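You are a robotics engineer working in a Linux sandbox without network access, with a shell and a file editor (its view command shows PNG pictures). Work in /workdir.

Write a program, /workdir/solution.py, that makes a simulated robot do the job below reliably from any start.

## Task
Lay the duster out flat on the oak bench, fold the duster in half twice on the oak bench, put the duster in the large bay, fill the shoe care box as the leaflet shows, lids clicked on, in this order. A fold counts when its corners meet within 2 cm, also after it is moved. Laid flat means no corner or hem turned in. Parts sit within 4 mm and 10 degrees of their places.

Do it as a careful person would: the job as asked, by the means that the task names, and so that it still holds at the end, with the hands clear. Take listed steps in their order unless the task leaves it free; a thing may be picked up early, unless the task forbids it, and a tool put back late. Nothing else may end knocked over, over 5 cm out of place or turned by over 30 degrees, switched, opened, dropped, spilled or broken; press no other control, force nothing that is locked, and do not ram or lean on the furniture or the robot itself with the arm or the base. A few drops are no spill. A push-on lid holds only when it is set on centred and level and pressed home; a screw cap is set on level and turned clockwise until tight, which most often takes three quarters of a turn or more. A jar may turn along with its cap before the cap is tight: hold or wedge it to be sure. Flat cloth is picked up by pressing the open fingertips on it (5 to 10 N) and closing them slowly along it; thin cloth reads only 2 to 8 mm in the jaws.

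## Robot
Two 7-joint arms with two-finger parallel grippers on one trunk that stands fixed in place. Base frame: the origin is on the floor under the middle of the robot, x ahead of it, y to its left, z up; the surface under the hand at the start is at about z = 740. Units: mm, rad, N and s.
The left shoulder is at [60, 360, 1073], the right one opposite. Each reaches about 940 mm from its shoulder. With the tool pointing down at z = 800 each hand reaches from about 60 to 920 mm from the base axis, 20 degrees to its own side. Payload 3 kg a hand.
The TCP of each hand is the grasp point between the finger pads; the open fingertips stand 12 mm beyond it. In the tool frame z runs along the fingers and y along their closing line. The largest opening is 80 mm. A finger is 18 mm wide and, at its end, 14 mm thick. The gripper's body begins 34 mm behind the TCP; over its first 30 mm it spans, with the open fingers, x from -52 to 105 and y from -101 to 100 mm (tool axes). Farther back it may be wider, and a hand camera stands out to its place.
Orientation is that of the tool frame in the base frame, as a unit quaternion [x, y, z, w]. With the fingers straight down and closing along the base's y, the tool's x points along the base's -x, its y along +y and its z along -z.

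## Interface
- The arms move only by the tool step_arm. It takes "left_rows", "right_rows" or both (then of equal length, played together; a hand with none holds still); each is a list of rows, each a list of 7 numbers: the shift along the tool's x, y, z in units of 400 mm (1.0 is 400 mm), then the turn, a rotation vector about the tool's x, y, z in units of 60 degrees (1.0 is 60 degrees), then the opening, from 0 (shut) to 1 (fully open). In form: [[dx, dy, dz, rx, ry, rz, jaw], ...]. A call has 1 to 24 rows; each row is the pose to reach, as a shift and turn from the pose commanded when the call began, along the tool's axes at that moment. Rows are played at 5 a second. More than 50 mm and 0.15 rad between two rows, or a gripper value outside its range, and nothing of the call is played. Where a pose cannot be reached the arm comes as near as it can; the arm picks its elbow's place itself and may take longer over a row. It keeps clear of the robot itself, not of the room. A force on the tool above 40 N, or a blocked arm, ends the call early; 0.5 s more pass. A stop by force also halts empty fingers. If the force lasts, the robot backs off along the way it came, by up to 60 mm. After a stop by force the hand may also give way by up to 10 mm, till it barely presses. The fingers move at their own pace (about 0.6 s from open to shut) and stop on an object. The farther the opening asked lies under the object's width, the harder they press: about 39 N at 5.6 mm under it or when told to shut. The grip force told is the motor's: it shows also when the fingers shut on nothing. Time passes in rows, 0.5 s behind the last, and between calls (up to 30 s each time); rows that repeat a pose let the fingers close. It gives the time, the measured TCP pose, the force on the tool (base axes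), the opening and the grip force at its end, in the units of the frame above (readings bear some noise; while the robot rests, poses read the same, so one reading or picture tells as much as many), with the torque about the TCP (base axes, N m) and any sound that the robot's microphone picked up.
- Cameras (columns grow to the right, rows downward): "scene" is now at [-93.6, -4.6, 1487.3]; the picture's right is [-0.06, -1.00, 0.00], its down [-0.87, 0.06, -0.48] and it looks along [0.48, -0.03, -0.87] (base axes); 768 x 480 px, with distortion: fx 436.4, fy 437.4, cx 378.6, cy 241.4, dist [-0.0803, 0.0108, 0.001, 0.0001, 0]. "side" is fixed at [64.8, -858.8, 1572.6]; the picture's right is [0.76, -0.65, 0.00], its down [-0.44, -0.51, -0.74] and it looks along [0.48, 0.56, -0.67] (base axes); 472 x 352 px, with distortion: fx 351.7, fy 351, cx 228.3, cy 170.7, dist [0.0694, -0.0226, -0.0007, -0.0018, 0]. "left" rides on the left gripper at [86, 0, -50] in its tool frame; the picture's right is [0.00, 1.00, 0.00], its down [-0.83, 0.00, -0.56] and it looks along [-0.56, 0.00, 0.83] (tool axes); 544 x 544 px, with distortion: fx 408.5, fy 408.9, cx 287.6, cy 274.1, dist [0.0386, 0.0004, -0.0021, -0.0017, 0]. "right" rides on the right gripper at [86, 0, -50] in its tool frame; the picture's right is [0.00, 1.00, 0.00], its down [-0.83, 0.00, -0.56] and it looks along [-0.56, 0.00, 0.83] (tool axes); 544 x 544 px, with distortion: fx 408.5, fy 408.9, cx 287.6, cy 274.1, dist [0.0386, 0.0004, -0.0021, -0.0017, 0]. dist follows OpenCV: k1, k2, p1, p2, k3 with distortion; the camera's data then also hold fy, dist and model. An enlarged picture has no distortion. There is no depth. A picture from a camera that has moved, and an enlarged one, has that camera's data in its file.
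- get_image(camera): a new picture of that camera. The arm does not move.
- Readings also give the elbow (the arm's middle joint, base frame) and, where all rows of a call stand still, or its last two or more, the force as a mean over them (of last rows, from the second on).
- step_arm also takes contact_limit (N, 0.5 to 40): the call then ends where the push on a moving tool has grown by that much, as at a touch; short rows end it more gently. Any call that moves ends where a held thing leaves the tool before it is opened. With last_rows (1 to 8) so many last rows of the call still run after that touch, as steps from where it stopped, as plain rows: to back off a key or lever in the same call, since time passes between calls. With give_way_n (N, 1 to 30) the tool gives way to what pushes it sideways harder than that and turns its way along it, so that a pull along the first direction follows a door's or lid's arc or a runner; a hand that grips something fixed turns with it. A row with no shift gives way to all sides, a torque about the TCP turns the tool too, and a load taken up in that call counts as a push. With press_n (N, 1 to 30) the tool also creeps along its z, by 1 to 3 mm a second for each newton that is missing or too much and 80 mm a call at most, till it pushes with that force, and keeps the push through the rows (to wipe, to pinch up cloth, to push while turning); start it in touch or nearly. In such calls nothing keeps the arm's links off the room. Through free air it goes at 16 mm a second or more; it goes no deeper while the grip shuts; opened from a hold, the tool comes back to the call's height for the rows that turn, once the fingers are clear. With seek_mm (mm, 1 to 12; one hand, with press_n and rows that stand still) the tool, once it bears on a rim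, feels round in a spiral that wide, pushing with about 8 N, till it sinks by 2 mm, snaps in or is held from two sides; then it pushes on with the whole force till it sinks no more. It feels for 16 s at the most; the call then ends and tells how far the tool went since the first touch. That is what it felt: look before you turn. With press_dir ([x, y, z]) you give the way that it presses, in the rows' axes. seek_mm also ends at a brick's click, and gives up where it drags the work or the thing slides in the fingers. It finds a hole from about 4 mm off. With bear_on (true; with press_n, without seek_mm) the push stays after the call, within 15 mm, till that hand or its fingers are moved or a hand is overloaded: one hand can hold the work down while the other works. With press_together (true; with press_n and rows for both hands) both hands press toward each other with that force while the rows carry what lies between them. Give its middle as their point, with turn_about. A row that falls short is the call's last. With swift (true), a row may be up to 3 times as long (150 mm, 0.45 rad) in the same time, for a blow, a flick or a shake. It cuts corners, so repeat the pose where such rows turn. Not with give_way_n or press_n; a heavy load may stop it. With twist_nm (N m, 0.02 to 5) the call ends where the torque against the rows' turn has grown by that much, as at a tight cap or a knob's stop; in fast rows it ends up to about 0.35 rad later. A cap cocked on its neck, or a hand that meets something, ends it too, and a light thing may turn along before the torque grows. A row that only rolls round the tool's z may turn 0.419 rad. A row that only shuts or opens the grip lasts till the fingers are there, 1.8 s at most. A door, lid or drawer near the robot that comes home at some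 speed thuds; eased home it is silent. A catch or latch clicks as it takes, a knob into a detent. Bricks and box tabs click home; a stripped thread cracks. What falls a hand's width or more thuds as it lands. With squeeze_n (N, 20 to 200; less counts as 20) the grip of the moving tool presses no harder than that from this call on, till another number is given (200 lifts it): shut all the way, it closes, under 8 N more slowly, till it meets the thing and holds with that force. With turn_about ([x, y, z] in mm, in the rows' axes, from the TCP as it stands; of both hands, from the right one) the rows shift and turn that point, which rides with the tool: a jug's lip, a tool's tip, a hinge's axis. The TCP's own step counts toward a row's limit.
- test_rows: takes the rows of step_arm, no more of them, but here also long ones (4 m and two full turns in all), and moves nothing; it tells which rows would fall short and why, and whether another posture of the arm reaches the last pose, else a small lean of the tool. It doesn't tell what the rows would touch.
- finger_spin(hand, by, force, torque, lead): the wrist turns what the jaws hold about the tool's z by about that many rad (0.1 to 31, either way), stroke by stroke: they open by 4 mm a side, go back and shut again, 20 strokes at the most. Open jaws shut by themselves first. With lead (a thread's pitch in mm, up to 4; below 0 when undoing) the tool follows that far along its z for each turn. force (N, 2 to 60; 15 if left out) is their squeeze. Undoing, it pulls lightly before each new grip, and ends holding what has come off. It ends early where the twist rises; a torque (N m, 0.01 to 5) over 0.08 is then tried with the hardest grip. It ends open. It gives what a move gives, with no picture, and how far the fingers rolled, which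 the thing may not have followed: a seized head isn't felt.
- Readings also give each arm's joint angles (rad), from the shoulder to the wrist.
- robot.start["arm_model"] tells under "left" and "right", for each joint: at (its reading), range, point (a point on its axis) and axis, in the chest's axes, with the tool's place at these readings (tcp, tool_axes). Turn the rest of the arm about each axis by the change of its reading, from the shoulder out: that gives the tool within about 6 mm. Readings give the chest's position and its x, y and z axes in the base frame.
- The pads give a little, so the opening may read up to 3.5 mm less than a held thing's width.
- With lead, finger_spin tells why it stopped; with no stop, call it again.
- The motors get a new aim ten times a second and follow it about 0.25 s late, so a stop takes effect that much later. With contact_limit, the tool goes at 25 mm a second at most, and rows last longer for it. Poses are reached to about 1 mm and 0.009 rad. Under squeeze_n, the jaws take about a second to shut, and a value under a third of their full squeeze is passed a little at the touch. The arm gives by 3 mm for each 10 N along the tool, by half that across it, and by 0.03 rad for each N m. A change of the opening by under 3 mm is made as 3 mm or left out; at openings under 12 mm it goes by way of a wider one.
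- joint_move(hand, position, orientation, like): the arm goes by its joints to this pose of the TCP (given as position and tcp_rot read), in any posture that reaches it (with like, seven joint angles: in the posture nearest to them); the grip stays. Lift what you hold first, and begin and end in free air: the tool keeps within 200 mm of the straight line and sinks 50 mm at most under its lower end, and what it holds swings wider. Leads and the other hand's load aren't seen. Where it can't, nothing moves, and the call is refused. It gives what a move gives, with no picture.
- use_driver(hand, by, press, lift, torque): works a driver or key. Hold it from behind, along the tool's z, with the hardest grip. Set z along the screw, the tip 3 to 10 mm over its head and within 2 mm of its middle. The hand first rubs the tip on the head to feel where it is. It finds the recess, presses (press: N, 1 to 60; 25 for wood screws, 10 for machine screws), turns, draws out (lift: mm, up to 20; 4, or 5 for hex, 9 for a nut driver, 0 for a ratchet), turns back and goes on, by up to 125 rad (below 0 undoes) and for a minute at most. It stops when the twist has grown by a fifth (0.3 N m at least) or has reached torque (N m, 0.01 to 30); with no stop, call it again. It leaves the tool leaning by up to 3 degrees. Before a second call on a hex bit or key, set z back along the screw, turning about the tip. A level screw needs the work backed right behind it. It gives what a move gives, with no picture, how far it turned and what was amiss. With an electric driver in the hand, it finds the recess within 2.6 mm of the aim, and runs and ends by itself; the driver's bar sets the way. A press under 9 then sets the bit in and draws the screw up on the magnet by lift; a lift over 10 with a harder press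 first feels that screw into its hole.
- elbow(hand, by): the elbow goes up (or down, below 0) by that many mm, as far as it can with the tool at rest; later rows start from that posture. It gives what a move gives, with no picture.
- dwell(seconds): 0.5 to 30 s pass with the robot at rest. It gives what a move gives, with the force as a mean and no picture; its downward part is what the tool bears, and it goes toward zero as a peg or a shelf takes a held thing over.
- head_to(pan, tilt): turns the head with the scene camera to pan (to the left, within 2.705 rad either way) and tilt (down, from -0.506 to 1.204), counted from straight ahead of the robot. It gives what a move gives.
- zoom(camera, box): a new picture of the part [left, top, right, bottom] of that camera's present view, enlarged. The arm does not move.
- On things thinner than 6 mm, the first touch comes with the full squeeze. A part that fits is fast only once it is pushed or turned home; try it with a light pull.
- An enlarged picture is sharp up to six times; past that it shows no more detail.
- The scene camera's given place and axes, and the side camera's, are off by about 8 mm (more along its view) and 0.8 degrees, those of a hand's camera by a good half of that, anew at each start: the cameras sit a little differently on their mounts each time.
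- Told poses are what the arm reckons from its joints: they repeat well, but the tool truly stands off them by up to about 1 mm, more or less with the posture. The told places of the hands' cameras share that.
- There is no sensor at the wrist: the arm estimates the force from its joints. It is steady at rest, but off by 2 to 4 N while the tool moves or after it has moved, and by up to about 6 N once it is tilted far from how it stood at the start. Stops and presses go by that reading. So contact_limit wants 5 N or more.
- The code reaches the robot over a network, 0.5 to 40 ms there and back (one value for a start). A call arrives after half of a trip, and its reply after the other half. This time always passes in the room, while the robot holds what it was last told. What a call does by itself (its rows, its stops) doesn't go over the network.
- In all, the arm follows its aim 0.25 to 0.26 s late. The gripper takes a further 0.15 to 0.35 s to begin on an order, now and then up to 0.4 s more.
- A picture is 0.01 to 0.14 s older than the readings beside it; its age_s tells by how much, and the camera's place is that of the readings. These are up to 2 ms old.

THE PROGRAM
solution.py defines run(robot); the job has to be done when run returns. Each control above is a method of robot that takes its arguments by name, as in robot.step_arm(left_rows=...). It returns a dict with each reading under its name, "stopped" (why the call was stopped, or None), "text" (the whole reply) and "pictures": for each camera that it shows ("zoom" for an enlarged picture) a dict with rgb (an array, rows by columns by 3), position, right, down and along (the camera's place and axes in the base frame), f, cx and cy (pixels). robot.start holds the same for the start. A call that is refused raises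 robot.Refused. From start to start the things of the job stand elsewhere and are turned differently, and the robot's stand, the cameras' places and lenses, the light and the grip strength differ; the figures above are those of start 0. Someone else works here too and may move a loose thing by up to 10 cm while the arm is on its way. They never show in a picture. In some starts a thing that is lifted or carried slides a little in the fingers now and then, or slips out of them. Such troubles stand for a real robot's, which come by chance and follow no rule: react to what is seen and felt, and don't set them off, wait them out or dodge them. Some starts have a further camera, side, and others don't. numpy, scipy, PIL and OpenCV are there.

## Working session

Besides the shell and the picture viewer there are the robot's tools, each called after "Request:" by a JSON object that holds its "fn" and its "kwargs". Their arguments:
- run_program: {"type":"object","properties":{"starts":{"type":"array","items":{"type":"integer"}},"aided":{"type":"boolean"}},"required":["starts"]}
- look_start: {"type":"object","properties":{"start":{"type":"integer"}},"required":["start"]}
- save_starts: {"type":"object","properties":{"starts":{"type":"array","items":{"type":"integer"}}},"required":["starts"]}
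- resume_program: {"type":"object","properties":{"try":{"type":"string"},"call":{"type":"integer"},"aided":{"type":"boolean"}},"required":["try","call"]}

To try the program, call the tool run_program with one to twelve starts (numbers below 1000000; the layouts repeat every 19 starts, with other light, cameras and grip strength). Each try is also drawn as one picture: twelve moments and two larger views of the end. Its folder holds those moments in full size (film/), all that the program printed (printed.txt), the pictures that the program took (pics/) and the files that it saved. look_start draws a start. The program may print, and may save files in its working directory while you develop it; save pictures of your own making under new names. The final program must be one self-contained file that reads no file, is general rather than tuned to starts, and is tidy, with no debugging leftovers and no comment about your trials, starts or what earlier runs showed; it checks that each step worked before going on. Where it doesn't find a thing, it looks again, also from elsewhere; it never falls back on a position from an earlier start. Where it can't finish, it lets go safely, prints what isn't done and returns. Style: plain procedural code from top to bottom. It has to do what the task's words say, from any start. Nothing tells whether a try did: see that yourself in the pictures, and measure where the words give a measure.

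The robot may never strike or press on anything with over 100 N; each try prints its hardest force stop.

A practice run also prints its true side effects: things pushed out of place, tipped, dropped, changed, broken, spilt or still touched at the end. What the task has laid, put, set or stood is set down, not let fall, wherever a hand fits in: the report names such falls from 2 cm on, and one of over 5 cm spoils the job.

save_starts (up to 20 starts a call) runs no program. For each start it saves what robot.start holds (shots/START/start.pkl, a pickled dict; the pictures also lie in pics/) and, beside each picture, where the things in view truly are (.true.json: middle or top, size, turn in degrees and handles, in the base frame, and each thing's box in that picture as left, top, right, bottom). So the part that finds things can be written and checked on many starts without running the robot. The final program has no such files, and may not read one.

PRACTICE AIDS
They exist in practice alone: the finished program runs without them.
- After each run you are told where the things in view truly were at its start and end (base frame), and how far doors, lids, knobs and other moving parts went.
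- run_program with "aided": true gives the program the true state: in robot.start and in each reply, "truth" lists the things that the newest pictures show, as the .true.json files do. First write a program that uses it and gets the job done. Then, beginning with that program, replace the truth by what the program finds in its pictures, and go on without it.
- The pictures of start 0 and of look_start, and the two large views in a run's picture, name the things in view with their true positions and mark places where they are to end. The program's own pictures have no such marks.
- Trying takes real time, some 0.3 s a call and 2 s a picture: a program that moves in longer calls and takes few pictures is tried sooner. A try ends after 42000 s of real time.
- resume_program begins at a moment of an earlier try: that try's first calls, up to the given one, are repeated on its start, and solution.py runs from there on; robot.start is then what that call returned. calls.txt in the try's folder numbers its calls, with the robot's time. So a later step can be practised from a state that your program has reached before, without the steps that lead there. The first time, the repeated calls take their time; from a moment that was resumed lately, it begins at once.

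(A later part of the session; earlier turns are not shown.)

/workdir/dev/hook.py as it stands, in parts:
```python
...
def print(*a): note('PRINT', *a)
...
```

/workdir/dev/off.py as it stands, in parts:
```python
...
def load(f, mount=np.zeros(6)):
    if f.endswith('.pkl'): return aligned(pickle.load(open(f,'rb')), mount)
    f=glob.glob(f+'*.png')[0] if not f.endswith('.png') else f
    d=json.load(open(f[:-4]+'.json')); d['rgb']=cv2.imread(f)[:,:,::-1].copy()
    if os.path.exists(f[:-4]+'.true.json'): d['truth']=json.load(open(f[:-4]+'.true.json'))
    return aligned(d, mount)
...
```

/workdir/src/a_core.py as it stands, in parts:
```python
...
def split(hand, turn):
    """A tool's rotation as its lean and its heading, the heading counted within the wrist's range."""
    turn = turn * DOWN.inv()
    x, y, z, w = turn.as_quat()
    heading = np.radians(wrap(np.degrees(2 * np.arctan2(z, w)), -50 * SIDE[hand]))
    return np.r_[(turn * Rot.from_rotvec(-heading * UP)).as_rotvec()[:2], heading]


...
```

```bash
cd /workdir; for f in dev/d_work_0{49,51,52,53,56,59,60,61,62,64,67}.py.txt; do echo "== $f"; grep -n '^def ' $f | sed 's/.*def //; s/(.*//' | tr '\n' ' '; echo; done; grep -h '^def ' dev/x*.py dev/y[23].py | sed 's/def //; s/(.*//' | sort -u | tr '\n' ' '
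```

```text
== dev/d_work_049.py.txt
has_cloth carry rolled drawn_back touch_down pinched pinch pinch_from_outside let_fall work_place raised_tip take_corner lay_out smooth_corner spread_duster fold_across fold_along slide_duster stow_duster 
== dev/d_work_051.py.txt
has_cloth carry rolled drawn_back touch_down pinched pinch pinch_from_outside let_fall work_place raised_tip take_corner lay_out smooth_corner spread_duster fold_forward fold_back slide_duster turn_strip stow_duster 
== dev/d_work_052.py.txt
has_cloth carry rolled drawn_back touch_down let_fall pinched pinch work_place raised_tip take_corner lay_out smooth_corner spread_duster fold_forward slide_duster turn_strip hem_left_behind take_end fold_back packet_seen beside_bay take_by_fold square_packet stow_duster 
== dev/d_work_053.py.txt
has_cloth carry rolled drawn_back touch_down let_fall pinched pinch work_place raised_tip take_corner lay_out smooth_corner spread_duster fold_forward slide_duster turn_strip fold_middle packet_seen beside_bay take_by_fold square_packet stow_duster 
== dev/d_work_056.py.txt
has_cloth carry rolled drawn_back touch_down let_fall pinched pinch work_place raised_tip take_corner lay_out smooth_corner spread_duster fold_forward slide_duster turn_strip fold_middle packet_seen beside_bay take_by_fold square_packet stow_duster 
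== dev/d_work_059.py.txt
has_cloth carry rolled drawn_back touch_down let_fall pinched pinch work_place raised_tip take_corner lay_out smooth_corner spread_duster fold_forward slide_duster turn_strip fold_middle packet_seen beside_bay take_by_fold square_packet stow_duster 
== dev/d_work_060.py.txt
has_cloth carry rolled drawn_back touch_down let_fall pinched pinch work_place raised_tip take_corner lay_out smooth_corner spread_duster fold_forward slide_duster turn_strip fold_middle packet_seen beside_bay take_by_fold stow_duster 
== dev/d_work_061.py.txt
has_cloth carry rolled drawn_back touch_down let_fall pinched pinch work_place raised_tip take_corner lay_out smooth_corner spread_duster slide_duster turn_strip fold fold_twice packet_seen beside_bay take_by_fold stow_duster 
== dev/d_work_062.py.txt
has_cloth carry rolled drawn_back touch_down let_fall pinched pinch work_place raised_tip take_corner lay_out smooth_corner spread_duster slide_duster turn_strip gather clamp fold fold_twice packet_seen beside_bay take_by_fold stow_duster 
== dev/d_work_064.py.txt
has_cloth carry rolled drawn_back touch_down let_fall pinched pinch work_place raised_tip take_corner lay_out smooth_corner spread_duster fold_forward slide_duster turn_strip fold_middle fold_twice packet_seen beside_bay take_by_fold stow_duster 
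== dev/d_work_067.py.txt
has_cloth carry rolled drawn_back touch_down let_fall leave_cloth pinched pinch work_place raised_tip take_corner lay_out smooth_corner spread_duster stroke_out fold_forward slide_duster turn_strip fold_middle fold_twice packet_seen beside_bay take_by_fold stow_duster 
arc away back both carry carry2 carry3 carry4 clear code corners creep creep_pinch drape finish first first2 flap flat iron iron3 iron4 ironerr keep lay lay1 layout main order packet pair pinch press_on push_pinch rel relay release rolled second second2 sfold slide spread spread2 spread3 spread4 spreads square start_here status still tidy trial variant zipped 
```

```bash
cd /workdir; python3 - <<'E'
import pickle
d=pickle.load(open('runs/068_start475/my_124s.pkl','rb'))
for t in d['truth']:
    if t['name']=='duster': print(t)
E
for f in 52 56 59 60 61 62; do echo "== $f"; awk '/^def (take_by_fold|stow_duster|take_packet|pinch_crest)/,/^$/' dev/d_work_0$f.py.txt | grep -v note | head -40 | cut -c1-190; done
```

```text
{'name': 'duster', 'centre': [509.0, -183.0, 744.0], 'corners': [[435.0, -252.0, 755.0], [578.0, -265.0, 749.0], [589.0, -121.0, 757.0], [451.0, -102.0, 741.0]], 'top_z': 760.0, 'own_corners': [[451.0, -102.0, 741.0], [441.0, -119.0, 741.0], [445.0, -109.0, 744.0], [448.0, -107.0, 742.0]], 'lies_open': 0.27}
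== 52
def take_by_fold(packet):
    """Pinches the crest of the second fold without pressing on it; tells whether both its layers are held."""
    fold, way = (packet.corners[0] + packet.corners[3]) / 2, packet.yaw
    for deeper, thinnest in ((0, 0.6), (2, 0.6), (4, 0.6)):
        travel({'right': [(at(fold, BENCH + 120), facing(way - 90), 30)]})
        pic = picture('right')
        rim = outline(pic, fold, 110, 8, strict=True)
        line = None if rim is None else hem(rim, fold, way + 90, -45, 45)
        if line is None:
            break
        fold = crossing(line, (fold, unit(way)))
        touch_down({'right': (fold + (8 + deeper) * unit(way), rolled(facing(way - 90), way + 180, 3))}, 30, 20 - deeper / 2)
        stay(['right'], 2, 0, squeeze_n=60)
        if pinched(['right'], thinnest):
            return True
    park('right')
    return False

def stow_duster(packet):
    """Draws the folded duster by its fold over the wall of the large bay and lays it inside."""
    for _ in range(3):
        packet = beside_bay(packet, 222)
        if take_by_fold(packet):
            break
        packet = packet_seen(packet.yaw)
    else:
        raise Stuck('the folded duster could not be picked up')

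== 56
def take_by_fold(packet):
    """Pinches the crest of the second fold without pressing on it; tells whether both its layers are held."""
    fold, way = (packet.corners[0] + packet.corners[3]) / 2, packet.yaw
    for deeper, thinnest in ((0, 0.6), (2, 0.6), (4, 0.6)):
        travel({'right': [(at(fold, BENCH + 120), facing(way - 90), 30)]})
        pic = picture('right')
        rim = outline(pic, fold, 110, 8, strict=True)
        line = None if rim is None else hem(rim, fold, way + 90, -45, 45)
        if line is None:
            break
        fold = crossing(line, (fold, unit(way)))
        touch_down({'right': (fold + (8 + deeper) * unit(way), rolled(facing(way - 90), way + 180, 3))}, 30, 20 - deeper / 2)
        stay(['right'], 2, 0, squeeze_n=60)
        if pinched(['right'], thinnest):
            return True
    park('right')
    return False

def stow_duster(packet):
    """Draws the folded duster by its fold over the wall of the large bay and lays it inside."""
    for _ in range(3):
        packet = beside_bay(packet, 222)
        if take_by_fold(packet):
            break
        packet = packet_seen(packet.yaw)
    else:
        raise Stuck('the folded duster could not be picked up')

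== 59
def take_by_fold(packet):
    """Pinches the crest of the second fold without pressing on it; tells whether both its layers are held."""
    fold, way = (packet.corners[0] + packet.corners[3]) / 2, packet.yaw
    for deeper, thinnest in ((0, 2.7), (3, 2.7), (6, 0.6)):
        travel({'right': [(at(fold, BENCH + 120), facing(way - 90), 30)]})
        pic = picture('right')
        rim = outline(pic, fold, 110, 8, strict=True)
        line = None if rim is None else hem(rim, fold, way + 90, -45, 45)
        if line is None:
            break
        fold = crossing(line, (fold, unit(way)))
        touch_down({'right': (fold + (8 + deeper) * unit(way), rolled(facing(way - 90), way + 180, 3))}, 30 + 2 * deeper, 20 - deeper * 0.7)
        stay(['right'], 2, 0, squeeze_n=60)
        if pinched(['right'], thinnest):
            return True
    park('right')
    return False

def stow_duster(packet):
    """Draws the folded duster by its fold over the wall of the large bay and lays it inside."""
    for _ in range(1):
        packet = beside_bay(packet, 222)
        if take_by_fold(packet):
            break
        packet = packet_seen(packet.yaw)
    else:
        raise Stuck('the folded duster could not be picked up')

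== 60
def take_by_fold(packet):
    """Pinches the crest of the second fold without pressing on it; tells whether both its layers are held."""
    fold, way = (packet.corners[0] + packet.corners[3]) / 2, packet.yaw
    for deeper, thinnest in ((0, 2.6), (3, 2.6), (6, 0.6)):
        travel({'right': [(at(fold, BENCH + 120), facing(way - 90), 30)]})
        pic = picture('right')
        rim = outline(pic, fold, 110, 8, strict=True)
        line = None if rim is None else hem(rim, fold, way + 90, -45, 45)
        if line is None:
            break
        fold = crossing(line, (fold, unit(way)))
        touch_down({'right': (fold + (8 + deeper) * unit(way), rolled(facing(way - 90), way + 180, 3))}, 30 + 2 * deeper, 20 - deeper * 0.7)
        stay(['right'], 2, 0, squeeze_n=60)
        if pinched(['right'], thinnest):
            return True
    park('right')
    return False

def stow_duster(packet):
    """Draws the folded duster by its fold over the wall of the large bay and lays it inside."""
    for _ in range(1):
        packet = beside_bay(packet, 222)
        if take_by_fold(packet):
            break
        packet = packet_seen(packet.yaw)
    else:
        raise Stuck('the folded duster could not be picked up')

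== 61
def take_by_fold(packet):
    """Pinches the crest of the second fold without pressing on it; tells whether both its layers are held."""
    crest, way = (packet.corners[0] + packet.corners[3]) / 2, packet.yaw
    for deeper, thinnest in ((0, 2.6), (3, 2.6), (6, 0.6)):
        travel({'right': [(at(crest, BENCH + 120), facing(way - 90), 30)]})
        pic = picture('right')
        rim = outline(pic, crest, 110, 8, strict=True)
        line = None if rim is None else hem(rim, crest, way + 90, -45, 45)
        if line is None:
            break
        crest = crossing(line, (crest, unit(way)))
        touch_down({'right': (crest + (8 + deeper) * unit(way), rolled(facing(way - 90), way + 180, 3))}, 30 + 2 * deeper, 20 - deeper * 0.7)
        stay(['right'], 2, 0, squeeze_n=60)
        if pinched(['right'], thinnest):
            return True
    park('right')
    return False

def stow_duster(packet):
    """Draws the folded duster by its fold over the wall of the large bay and lays it inside."""
    for _ in range(1):
        packet = beside_bay(packet, 222)
        if take_by_fold(packet):
            break
        packet = packet_seen(packet.yaw)
    else:
        raise Stuck('the folded duster could not be picked up')

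== 62
def take_by_fold(packet):
    """Pinches the crest of the second fold without pressing on it; tells whether both its layers are held."""
    crest, way = (packet.corners[0] + packet.corners[3]) / 2, packet.yaw
    for deeper, thinnest in ((0, 0.6), (3, 0.6), (6, 0.6)):
        travel({'right': [(at(crest, BENCH + 120), facing(way - 90), 30)]})
        pic = picture('right')
        rim = outline(pic, crest, 110, 8, strict=True)
        line = None if rim is None else hem(rim, crest, way + 90, -45, 45)
        if line is None:
            break
        crest = crossing(line, (crest, unit(way)))
        touch_down({'right': (crest + (8 + deeper) * unit(way), rolled(facing(way - 90), way + 180, 3))}, 30 + 2 * deeper, 20 - deeper * 0.7)
        stay(['right'], 2, 0, squeeze_n=60)
        if pinched(['right'], thinnest):
            return True
    park('right')
    return False

def stow_duster(packet):
    """Draws the folded duster by its fold over the wall of the large bay and lays it inside."""
    for _ in range(1):
        packet = beside_bay(packet, 222)
        if take_by_fold(packet):
            break
        packet = packet_seen(packet.yaw)
    else:
        raise Stuck('the folded duster could not be picked up')
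```

```bash
cd /workdir; cat > tmp/g1.py <<'E'
import re, glob, sys, json, numpy as np
for r in sys.argv[1:]:
  for d in sorted(glob.glob('/workdir/runs/%s_start*' % r)):
    t = open(d + '/log.txt').read()
    ev = []
    for l in t.split('\n'):
        m = re.search(r'(bay )?SPREAD (\d+)/\d+(\[\[.*?\]\])', l)
        if m: ev.append(('bay' if m.group(1) else 'S') + ' ' + str(np.array(json.loads(m.group(3)))[:, :2].tolist()).replace(' ', ''))
        m = re.search(r'(hang|crest) \[(T.*)\]', l)
        if m: ev.append(m.group(1) + ' ' + m.group(2))
        m = re.search(r'pinched \[\[right,\S*,([\d.]+)\]\]', l)
        if m and ev: ev.append('p' + m.group(1))
    print(d[-3:], ' | '.join(ev)[:330])
E
python3 tmp/g1.py 067 068
```

```text
456 hang T[-9,-14,59],3[11,-22,42],2[14,-12,42],B[22,-23,55] | S [[-17,-8],[-5,0],[2,6]] | S [[-16,-6],[-5,1],[3,7]] | p3.9 | crest T[61,127,1],3[53,143,2],2[47,144,3],B[54,137,4] | bay [[-10,-1],[-4,2],[1,6]]
457 hang T[-19,-16,44],3[-2,-19,37],2[2,-6,36],B[15,-19,45] | S [[-9,-4],[-2,0],[4,9]] | S [[-9,-3],[-1,1],[4,10]] | p3.6 | crest T[91,110,1],3[88,120,2],2[79,124,4],B[87,118,4] | bay [[-2,-1],[1,2],[2,7]]
458 hang T[-3,-6,40],3[16,-19,36],2[19,-11,41],B[27,-17,44] | S [[-13,0],[0,-7],[0,-3]] | S [[-13,-1],[-1,-6],[0,-3]] | p2.1 | crest T[49,132,1],3[46,144,2],2[50,144,2],B[54,140,3] | bay [[-12,-1],[-16,-11],[0,-2]] | bay [[-12,-1],[-16,-11],[0,-2]] | bay [[-12,-1],[-16,-11],[0,-2]]
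459 hang T[-13,-19,53],3[9,-24,41],2[12,-17,42],B[27,-22,46] | S [[-14,-9],[3,2],[3,6]] | S [[-14,-8],[1,1],[3,5]] | p6.3 | crest T[42,136,1],3[30,147,1],2[24,148,2],B[28,147,11] | bay [[-8,-4],[-3,0],[1,5]] | bay [[-8,-4],[-3,0],[1,5]] | bay [[-8,-4],[-3,0],[1,5]]
460 hang T[-18,-11,46],3[-7,-21,43],2[1,-14,41],B[12,-22,50] | S [[-4,1],[6,4],[8,5]] | S [[-4,0],[5,3],[8,5]] | p3.8 | crest T[54,129,1],3[54,133,2],2[49,139,4],B[51,137,5] | bay [[-1,1],[2,3],[2,4]]
461 hang T[-7,-24,69],3[9,-26,54],2[15,-10,51],B[21,-18,54] | S [[-16,-8],[10,5],[8,9]] | S [[-16,-9],[12,5],[9,8]] | p0.00 | p0.00 | p0.00 | S [[-16,-9],[14,4],[12,7]] | p0.00 | p0.00 | p0.00 | S [[-16,-9],[14,4],[12,7]] | p0.00 | p0.00 | p0.00 | S [[-16,-9],[14,4],[12,7]]
462 hang T[-7,-12,46],3[12,-22,39],2[18,-14,39],B[32,-24,51] | S [[-10,-5],[-4,-1],[3,5]] | S [[-11,-4],[-5,-1],[2,5]] | p0.00 | p0.00 | p0.00 | S [[-10,-5],[-11,-3],[3,5]] | S [[-10,-4],[-11,-4],[2,6]] | p0.00 | p0.00 | p0.00 | S [[-10,-4],[-11,-3],[2,6]] | p0.00 | p0.00 | p0.00 | S [[-10,-5],[-12,-4],[2,6]]
463 hang T[-7,-14,47],3[8,-19,41],2[15,-6,40],B[30,-25,56] | S [[-11,-6],[-6,-3],[3,9]] | S [[-11,-7],[-5,-3],[3,10]] | p4.3 | crest T[2,152,1],3[-9,158,3],2[-18,157,4],B[-3,155,4]
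465 hang T[-10,-12,48],3[5,-26,46],2[21,-16,44],B[28,-21,53] | S [[-6,2],[3,8],[6,9]] | S [[-5,2],[3,8],[6,8]] | p3.6 | crest T[23,138,1],3[23,144,2],2[13,146,4],B[15,143,6] | bay [[-1,3],[1,6],[4,7]]
467 
468 hang T[-13,-11,44],3[3,-19,41],2[12,-16,40],B[27,-29,59] | S [[-6,-2],[-8,-8],[3,0]] | S [[-6,-2],[-9,-7],[3,1]] | p1.0 | crest T[10,144,1],3[6,149,1],2[4,151,3],B[16,144,8] | bay [[-6,-2],[-9,-7],[3,1]] | bay [[-6,-2],[-9,-7],[3,1]] | bay [[-6,-2],[-9,-7],[3,1]]
471 hang T[-20,-10,44],3[-3,-8,30],2[3,-1,30],B[17,-17,43] | S [[-14,-10],[-6,-6],[2,4]] | S [[-15,-10],[-7,-6],[2,3]] | p5.2 | crest T[24,138,1],3[10,148,1],2[5,149,3],B[17,144,3] | bay [[-6,-3],[-2,-2],[1,3]] | bay [[-6,-3],[-2,-2],[1,3]] | bay [[-6,-3],[-2,-2],[1,3]]
475 hang T[-20,-13,54],3[5,-15,36],2[3,-15,50],B[26,-25,56] | S [[-18,-8],[-8,-5],[-6,-1]] | S [[-18,-8],[-8,-5],[-5,-3]] | p4.1 | crest T[65,130,1],3[55,147,2],2[57,141,2],B[60,138,3] | bay [[-7,-2],[-6,-3],[-4,-2]] | bay [[-7,-2],[-6,-3],[-4,-2]] | bay [[-7,-2],[-6,-3],[-4,-2]] | bay [[-7,-3],[-6,-4],[-5,-3]] | bay [[-7,-3],[-6,-4
476 hang T[-8,-17,54],3[11,-20,38],2[16,-15,41],B[26,-22,47] | S [[-20,-9],[-1,0],[2,4]] | S [[-20,-8],[-1,0],[2,4]] | p4.9 | crest T[94,106,1],3[88,127,1],2[84,130,2],B[89,119,6] | bay [[-15,-7],[-15,-8],[1,4]] | bay [[-15,-7],[-15,-9],[2,3]]
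477 hang T[-28,-2,58],3[-13,-19,47],2[19,-15,43],B[29,-6,47] | S [[-11,15],[10,7],[7,-2]] | S [[-11,16],[9,6],[7,-1]] | p2.2 | crest T[54,127,1],3[68,138,1],2[69,145,2],B[65,139,8] | bay [[-12,14],[-18,-3],[1,2]] | bay [[-12,14],[-18,-3],[1,2]] | bay [[-12,14],[-18,-3],[1,2]] | bay [[-12,14],[-18,-3],[1,2]] | bay [[-12,14],[-18,-3],
478 hang T[-34,17,50],3[-16,-11,45],2[19,8,32],B[30,13,46] | S [[2,27],[14,24],[24,15]] | S [[1,27],[13,24],[24,17]] | p2.2 | crest T[27,130,1],3[54,134,1],2[33,155,2],B[27,142,8] | bay [[2,26],[0,22],[17,18]] | bay [[2,26],[0,22],[17,18]] | bay [[2,26],[0,22],[17,18]] | bay [[2,26],[0,22],[16,18]] | bay [[2,26],[0,22],[16,18]] | ba
479 hang T[-26,-4,49],3[-6,-18,47],2[8,-2,22],B[15,-16,49] | S [[-1,2],[9,-4],[31,13]] | S [[-2,2],[10,-2],[31,13]] | p2.2 | crest T[54,129,1],3[56,130,2],2[40,160,1],B[59,136,3] | bay [[-1,2],[-4,-7],[26,18]] | bay [[-1,2],[-4,-7],[26,18]] | bay [[-1,2],[-4,-7],[26,18]] | bay [[-1,3],[-4,-8],[26,18]] | bay [[-1,3],[-4,-8],[26,18]] 
480 hang T[-19,-11,50],3[-10,-21,44],2[-1,-10,41],B[13,-21,54] | S [[-7,3],[-3,2],[6,7]] | S [[-7,2],[-4,2],[6,8]] | p0.00 | p6.3 | crest T[54,134,1],3[56,142,2],2[46,146,5],B[70,119,1] | bay [[-6,4],[-55,-20],[3,9]]
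481 
482 hang T[-8,-13,51],3[4,-20,38],2[14,-11,50],B[35,-19,55] | S [[-15,-1],[-5,-3],[-7,0]] | S [[-15,-3],[-4,-2],[-6,-1]] | p2.1 | crest T[13,143,1],3[3,156,1],2[7,150,3],B[9,149,5] | bay [[-13,-1],[-13,-5],[-3,1]] | bay [[-13,-1],[-13,-5],[-3,1]] | bay [[-13,-1],[-13,-5],[-3,1]] | bay [[-13,-1],[-13,-5],[-3,1]] | bay [[-13,-1],[-13,
484 hang T[-17,-9,43],3[-7,-21,41],2[1,-18,42],B[18,-28,52] | S [[-6,2],[-5,-4],[2,2]] | S [[-6,2],[-4,-4],[2,3]] | p5.4 | crest T[23,139,1],3[22,145,2],2[20,146,3],B[28,142,9] | bay [[-2,1],[-3,-4],[0,-1]] | bay [[-2,2],[-3,-4],[1,-1]]
486 hang T[-8,-9,48],3[13,-8,33],2[21,-17,52],B[27,-21,56] | S [[-18,-10],[-11,-10],[-11,-8]] | S [[-18,-10],[-12,-10],[-12,-8]] | p0.00 | p0.00 | p3.7 | crest T[34,139,1],3[20,154,2],2[30,145,1],B[63,118,1] | bay [[-16,-7],[-64,-33],[-12,-6]] | bay [[-15,-7],[-63,-34],[-12,-7]]
487 hang T[4,-9,44],3[18,-22,46],2[21,-18,48],B[33,-25,61] | S [[-1,3],[-3,-2],[2,0]] | S [[-2,2],[-4,-2],[0,1]] | p0.00 | p0.00 | p3.5 | crest T[2,144,1],3[4,146,3],2[2,146,5],B[12,134,5] | bay [[1,3],[-16,-7],[0,1]] | bay [[1,3],[-16,-7],[0,1]] | bay [[1,3],[-16,-7],[0,1]] | bay [[0,2],[-17,-6],[0,1]] | bay [[0,2],[-17,-6],[0,1]] 
490 hang T[-24,-11,52],3[-12,-17,36],2[4,-8,40],B[15,-17,47] | S [[-14,6],[-6,-6],[-2,1]] | S [[-15,6],[-6,-6],[-2,1]] | p4.3 | crest T[17,137,1],3[17,152,1],2[17,150,3],B[27,146,7] | bay [[-13,3],[-18,-8],[0,4]] | bay [[-13,3],[-18,-8],[0,4]] | bay [[-13,3],[-18,-8],[0,4]] | bay [[-14,2],[-19,-9],[0,4]] | bay [[-14,2],[-19,-9],[0,4
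```

```bash
cd /workdir; awk '/^def square_packet/,/^def stow/' dev/d_work_059.py.txt | cut -c1-200; python3 tmp/g1.py 058 059 | sed 's/hang [^|]*|//; s/crest [^|]*|//g' | cut -c1-260; awk '/^def fold\(/,/^def fold_twice/' dev/d_work_062.py.txt | cut -c1-200; python3 tmp/g1.py 062 | cut -c1-200
```

```text
def square_packet(packet):
    """Draws the folded duster along the bench by the crest of its fold, which evens its layers; gives its outline."""
    if take_by_fold(packet):
        p, out = position('right'), -unit(packet.yaw)
        carry({'right': [(at(p + x * out, BENCH + z), facing(packet.yaw - 90), None)
                         for x, z in ((10, 50), (42, 75), (75, 72), (110, 48), (140, 22))]}, 22)
        let_fall(['right'], 30)
        park('right')
        now.duster = now.duster + 140 * out
    return packet_seen(packet.yaw)


def stow_duster(packet):
285  S [[-6,-11],[-9,-18],[-10,-17]] | p3.6 | S [[-5,-12],[-7,-19],[-8,-18]] | S [[-6,-11],[-9,-18],[-9,-17]] | p2.9 | bay [[-3,-11],[-3,-15],[-5,-15]] | bay [[-3,-11],[-3,-15],[-5,-15]] | bay [[-3,-11],[-3,-15],[-5,-15]]
286  S [[-9,-12],[-8,-10],[-3,-8]] | p0.00 | p0.00 | p2.1 | S [[-35,-21],[-6,-12],[-1,-10]] | S [[-35,-23],[-6,-11],[-1,-9]] | p2.1 | p2.1 | p2.1 | bay [[-38,-30],[-5,-16],[0,-13]]
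287  S [[-2,-8],[-12,-13],[-14,-16]] | p3.3 | S [[-3,-8],[-9,-12],[-9,-15]] | S [[-2,-9],[-9,-14],[-11,-14]] | p2.6 | p3.5 | bay [[-1,-6],[-3,-11],[-6,-12]] | bay [[-1,-6],[-3,-11],[-6,-12]] | bay [[-1,-6],[-3,-11],[-6,-12]]
288  S [[-20,-15],[-8,-5],[-4,-6]] | p0.00 | p0.00 | p0.00 | S [[-20,-15],[-8,-5],[-4,-6]] | S [[-20,-16],[-8,-4],[-5,-6]] | p0.00 | p0.00 | p0.00 | S [[-20,-16],[-8,-4],[-5,-6]] | p0.00 | p0.00 | p0.00 | S [[-20,-16],[-8,-4],[-5,-6]] | p0.00 | p0.00 | p0.00 |
289  S [[-11,-21],[-26,-30],[-19,-29]] | p3.1 | S [[-12,-24],[-13,-35],[-7,-33]] | S [[-12,-24],[-13,-35],[-7,-33]] | p2.0 | p2.0 | p2.0 | bay [[-35,-39],[-1,-38],[0,-37]] | bay [[-35,-39],[-1,-38],[0,-37]] | bay [[-35,-39],[-1,-38],[0,-37]]
290  S [[3,-1],[5,7],[7,4]] | p2.0 | p2.0 | p2.0 | S [[3,-1],[4,6],[1,5]] | S [[4,0],[5,6],[3,6]] | p2.0 | p2.0 | p2.0 | bay [[1,-2],[0,5],[-3,5]] | bay [[1,-2],[0,5],[-3,5]] | bay [[1,-2],[0,5],[-3,5]]
291  S [[-1,-6],[-13,-13],[-3,-9]] | p3.2 | S [[-1,-6],[-13,-13],[-3,-9]] | S [[-1,-7],[-13,-13],[-2,-9]] | p3.2 | bay [[0,-6],[-3,-10],[-2,-9]]
292  S [[-6,-9],[-7,8],[-5,4]] | p1.8 | p1.8 | p2.4 | S [[-14,-5],[-4,2],[-1,-1]] | S [[-15,-7],[-4,2],[-1,0]] | p0.00 | p0.00 | p0.00 | S [[-14,-8],[-4,2],[-1,-1]] | p0.00 | p0.00 | p0.00 | S [[-13,-8],[-4,2],[0,-1]] | p0.00 | p0.00 | p0.00 | S [[-13,-8],[-4,
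294  S [[-9,-2],[-7,26],[-5,14]] | p3.1 | S [[-26,-17],[1,24],[2,12]] | S [[-25,-17],[1,24],[2,11]] | S [[-25,-17],[1,24],[2,11]]
296  S [[-13,-18],[-11,-13],[-4,-9]] | p0.00 | p0.00 | p0.00 | S [[-13,-18],[-11,-13],[-4,-9]] | S [[-13,-16],[-11,-13],[-3,-10]] | S [[-13,-16],[-11,-12],[-4,-8]] | p0.00 | p0.00 | p0.00 | S [[-13,-16],[-11,-12],[-4,-8]] | p0.00 | p0.00 | p0.00 | S [[-13,-16]
297 hang T[25,-22,46],3[17,-9,38],2[8,-20,40],B[-4,-11,39]
300  S [[-14,-8],[-22,5],[-22,4]] | p2.0 | p2.0 | p2.0 | S [[-26,-13],[-23,4],[-22,3]] | S [[-25,-13],[-22,3],[-21,3]] | p2.0 | p2.0 | p2.0 | bay [[-30,-18],[-22,-1],[-23,-1]] | bay [[-30,-18],[-22,-1],[-23,-1]] | bay [[-30,-18],[-22,-1],[-23,-1]]
304  S [[-1,-5],[-21,-21],[-2,-18]] | S [[-1,-6],[-20,-20],[-2,-18]] | p2.0 | p2.0 | p2.1 | bay [[-12,-12],[-15,-21],[-1,-18]] | bay [[-12,-12],[-15,-21],[-1,-18]] | bay [[-12,-12],[-15,-21],[-1,-18]]
305  S [[0,-2],[-6,-9],[-5,-9]] | S [[0,-2],[-6,-8],[-5,-9]] | p2.8 | bay [[0,-1],[-2,-4],[-3,-6]]
306  S [[-6,-10],[-21,-27],[-4,-25]] | S [[-6,-9],[-22,-26],[-4,-24]] | p2.0 | p2.0 | p2.0 | bay [[-14,-15],[-17,-25],[-1,-24]] | bay [[-14,-15],[-17,-25],[-1,-24]] | bay [[-14,-15],[-17,-25],[-1,-24]]
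307  S [[-11,-10],[-9,-5],[-3,-3]] | S [[-11,-9],[-9,-5],[-2,-3]] | p0.00 | p0.00 | p0.00 | S [[-15,-9],[-9,-5],[-3,-2]]
308  S [[-14,-13],[-23,-17],[-5,-8]] | S [[-15,-13],[-24,-17],[-6,-8]] | p2.1 | p2.0 | p2.0 | bay [[-20,-16],[-17,-14],[-3,-7]] | bay [[-20,-16],[-17,-14],[-3,-7]] | bay [[-20,-16],[-17,-14],[-3,-7]]
309  S [[-12,-17],[-19,-15],[-5,-7]] | S [[-13,-16],[-19,-15],[-5,-6]] | p1.9 | p1.9 | p2.1 | bay [[-19,-22],[-17,-14],[-3,-7]] | bay [[-19,-22],[-17,-14],[-3,-7]] | bay [[-19,-22],[-17,-14],[-3,-7]]
310  S [[-6,-18],[-20,-20],[-1,-7]] | S [[-6,-19],[-18,-21],[0,-8]] | p2.0 | p2.0 | p2.0 | bay [[-20,-24],[-15,-18],[0,-7]] | bay [[-20,-24],[-15,-18],[0,-7]] | bay [[-20,-24],[-15,-18],[0,-7]]
311 
313  S [[-5,-9],[-16,-12],[-2,-4]] | S [[-6,-10],[-16,-12],[-3,-4]] | p2.9 | bay [[-3,-7],[-5,-6],[-1,-4]]
315  S [[-3,-3],[-8,-4],[-4,-7]] | S [[-3,-3],[-7,-4],[-4,-7]] | p3.1 | bay [[-2,-2],[-5,-2],[-3,-5]]
316  S [[-12,-17],[-11,-34],[-3,-32]] | S [[-11,-17],[-9,-34],[-2,-32]] | p2.9 | bay [[-10,-18],[9,-27],[13,-27]] | bay [[-10,-18],[9,-27],[13,-27]] | bay [[-10,-18],[9,-27],[13,-27]]
319  S [[-7,-9],[-9,-5],[-1,-1]] | S [[-7,-9],[-8,-6],[-1,-2]] | p2.8 | bay [[-1,-4],[-4,-2],[0,-1]] | bay [[-1,-4],[-4,-2],[0,-1]] | bay [[-1,-4],[-4,-2],[0,-1]]
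def fold(shape, pitch, trail, style=None):
    """Lifts the duster by its middle, so that its halves hang together, and draws them over the bench's edge onto it."""
    note('M', style, trail, 'true-est', (np.mean(true_things('duster')[0]['own_corners'], 0) - shape.middle)[0])
    way, half = shape.yaw + 1, shape.sides[1::2].mean() / 2 - 21
    hands = HANDS
    if style == 'single':
        hands, half, pitch, way = ['right'], 0, 0, shape.yaw
    middle = shape.middle + (0 if style is None else 3 * unit(way + 90))
    touch_down({hand: (middle + half * unit(way + 90 * SIDE[hand]), facing(way - 90 * SIDE[hand], pitch))
                for hand in hands}, 44 if style == 'twice' else 80, 40)
    if style == 'left':
        gather(['left'], 80, 13)
        clamp(['left'])
        note_hand('right', 'closed0')
        gather(['right'], 80, 13)
    elif style == 'lead':
        gather(['left'], 80, 50)
        note_hand('right', 'closed0')
        go({'right': [(at(position('right'), BENCH + 21), None, 80)]}, step=25)
        stay(HANDS, 6, press_n=7)
        play({hand: [(position(hand), now.turn[hand], jaw) for jaw in (now.jaw[hand], 13)] for hand in hands}, press_n=7, squeeze_n=60)
    elif style == 'twice':
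        gather(HANDS, 44, 18)
        note_hand('right', 'closed0')
        go({hand: [(at(position(hand), BENCH + z), None, jaw) for z, jaw in ((26, 18), (30, 66), (30, 66), (30, 66))] for hand in hands})
        gather(HANDS, 66, 13)
    else:
        gather(hands, 80, 13)
    note_hand('right', 'closed1')
    if style and len(hands) > 1: note_keep('l', picture('left'))
    clamp(['right'] if style == 'left' else hands)
    if style: note_hand('right', 'closed2')
    if not pinched(hands):
        raise Stuck("the duster's middle could not be picked up")
    x, y, _ = np.mean([position(hand) for hand in hands], axis=0)

    def held_at(x, y, z, way=0.0, least=0):
        return {hand: (p, drawn_back(p, facing(way - 90 * SIDE[hand], pitch), least), None)
                for hand in hands for p in [at([x, y, 0] + half * unit(way + 90 * SIDE[hand]), BENCH + z)]}

    lane = max(y, -75) if pitch else y
    carry(together(held_at(x, y, 90, way), held_at(x, y, 175, way), held_at(now.edge - 28, lane, 175, 0, trail)), 25)
    note_hand('right', 'hang'); note([opening(hand) for hand in hands])
    way = ((-28, 95), (0, 78), (60, 65), (185, 45), (220, 28))
    carry(together(*(held_at(now.edge + x, lane, z, 0, trail) for x, z in way)), 18)
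    if style: note_hand('right', 'landed2')
    let_fall(hands, 36)
    go({hand: [(position(hand) + [0, 30 * SIDE[hand], 40], None, 80)] for hand in hands})
    park(*hands)
    now.duster = np.array([now.edge + 175, lane, BENCH])


def fold_twice(flat):
361 
362 hang T[11,-54,48],3[2,-60,46],2[-2,-52,19],B[-13,-49,34] | S [[0,7],[5,8],[24,7]] | S [[1,6],[6,8],[24,8]] | p0.00 | p0.00 | p3.1 | bay [[-15,-1],[15,5],[29,6]]
363 hang T[22,-28,56],3[24,-23,36],2[11,6,37],B[9,-36,60] | S [[-18,-8],[-29,-14],[-3,31]] | S [[-17,-10],[-27,-16],[-3,29]] | p1.9 | bay [[-22,-11],[-26,-25],[-2,22]] | bay [[-22,-11],[-26,-25],[-2,2
364 hang T[23,-2,48],3[18,-19,43],2[6,-13,40],B[-3,-26,54] | S [[0,16],[-25,-4],[-1,10]] | S [[1,14],[-25,-4],[-1,10]] | p1.9 | bay [[-22,9],[-29,-6],[2,8]] | bay [[-22,9],[-29,-6],[2,8]] | bay [[-22,
365 hang T[25,-27,69],3[31,-14,49],2[23,-8,43],B[13,-29,42] | S [[-15,-16],[-9,-24],[-1,6]] | S [[-14,-16],[-8,-24],[-1,5]] | p0.00 | p3.0 | bay [[-8,-15],[-2,-24],[1,5]] | bay [[-8,-15],[-2,-24],[1,5
366 hang T[19,-49,42],3[32,-33,8],2[8,-48,40],B[-2,-42,34] | S [[-34,-22],[-41,-24],[-41,-19]] | S [[-34,-22],[-41,-24],[-41,-19]]
367 hang T[19,-14,72],3[20,-8,52],2[16,-1,56],B[7,-16,53] | S [[-17,-9],[-11,-6],[-11,13]] | S [[-16,-8],[-12,-5],[-11,14]] | p3.0 | bay [[-16,-9],[2,-7],[1,12]] | bay [[-16,-9],[2,-7],[1,12]] | bay [
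368 hang T[27,-21,68],3[30,-17,44],2[20,-15,43],B[15,-27,47] | S [[-20,-9],[-12,-13],[-2,5]] | S [[-20,-9],[-12,-14],[-1,5]] | p0.00 | p0.00 | p3.8 | bay [[-33,-10],[2,-2],[1,7]]
370 hang T[20,-22,66],3[32,-2,43],2[18,-3,42],B[8,-21,38] | S [[-22,-30],[-6,-27],[-2,1]] | S [[-21,-29],[-5,-27],[-3,1]] | p0.00 | p0.00 | p1.9 | bay [[-36,-27],[-7,-29],[-1,0]]
372 
373 hang T[24,-4,59],3[23,-3,54],2[18,15,28],B[18,-33,59] | S [[1,-3],[-17,-30],[20,22]] | S [[1,-3],[-17,-30],[20,22]]
376 hang T[-2,-27,57],3[-2,-9,38],2[-11,-5,39],B[-17,-9,24] | S [[-12,-25],[8,0],[-2,4]] | S [[-16,-27],[8,0],[-2,3]] | p1.8 | bay [[-31,-24],[5,-15],[0,1]]
```

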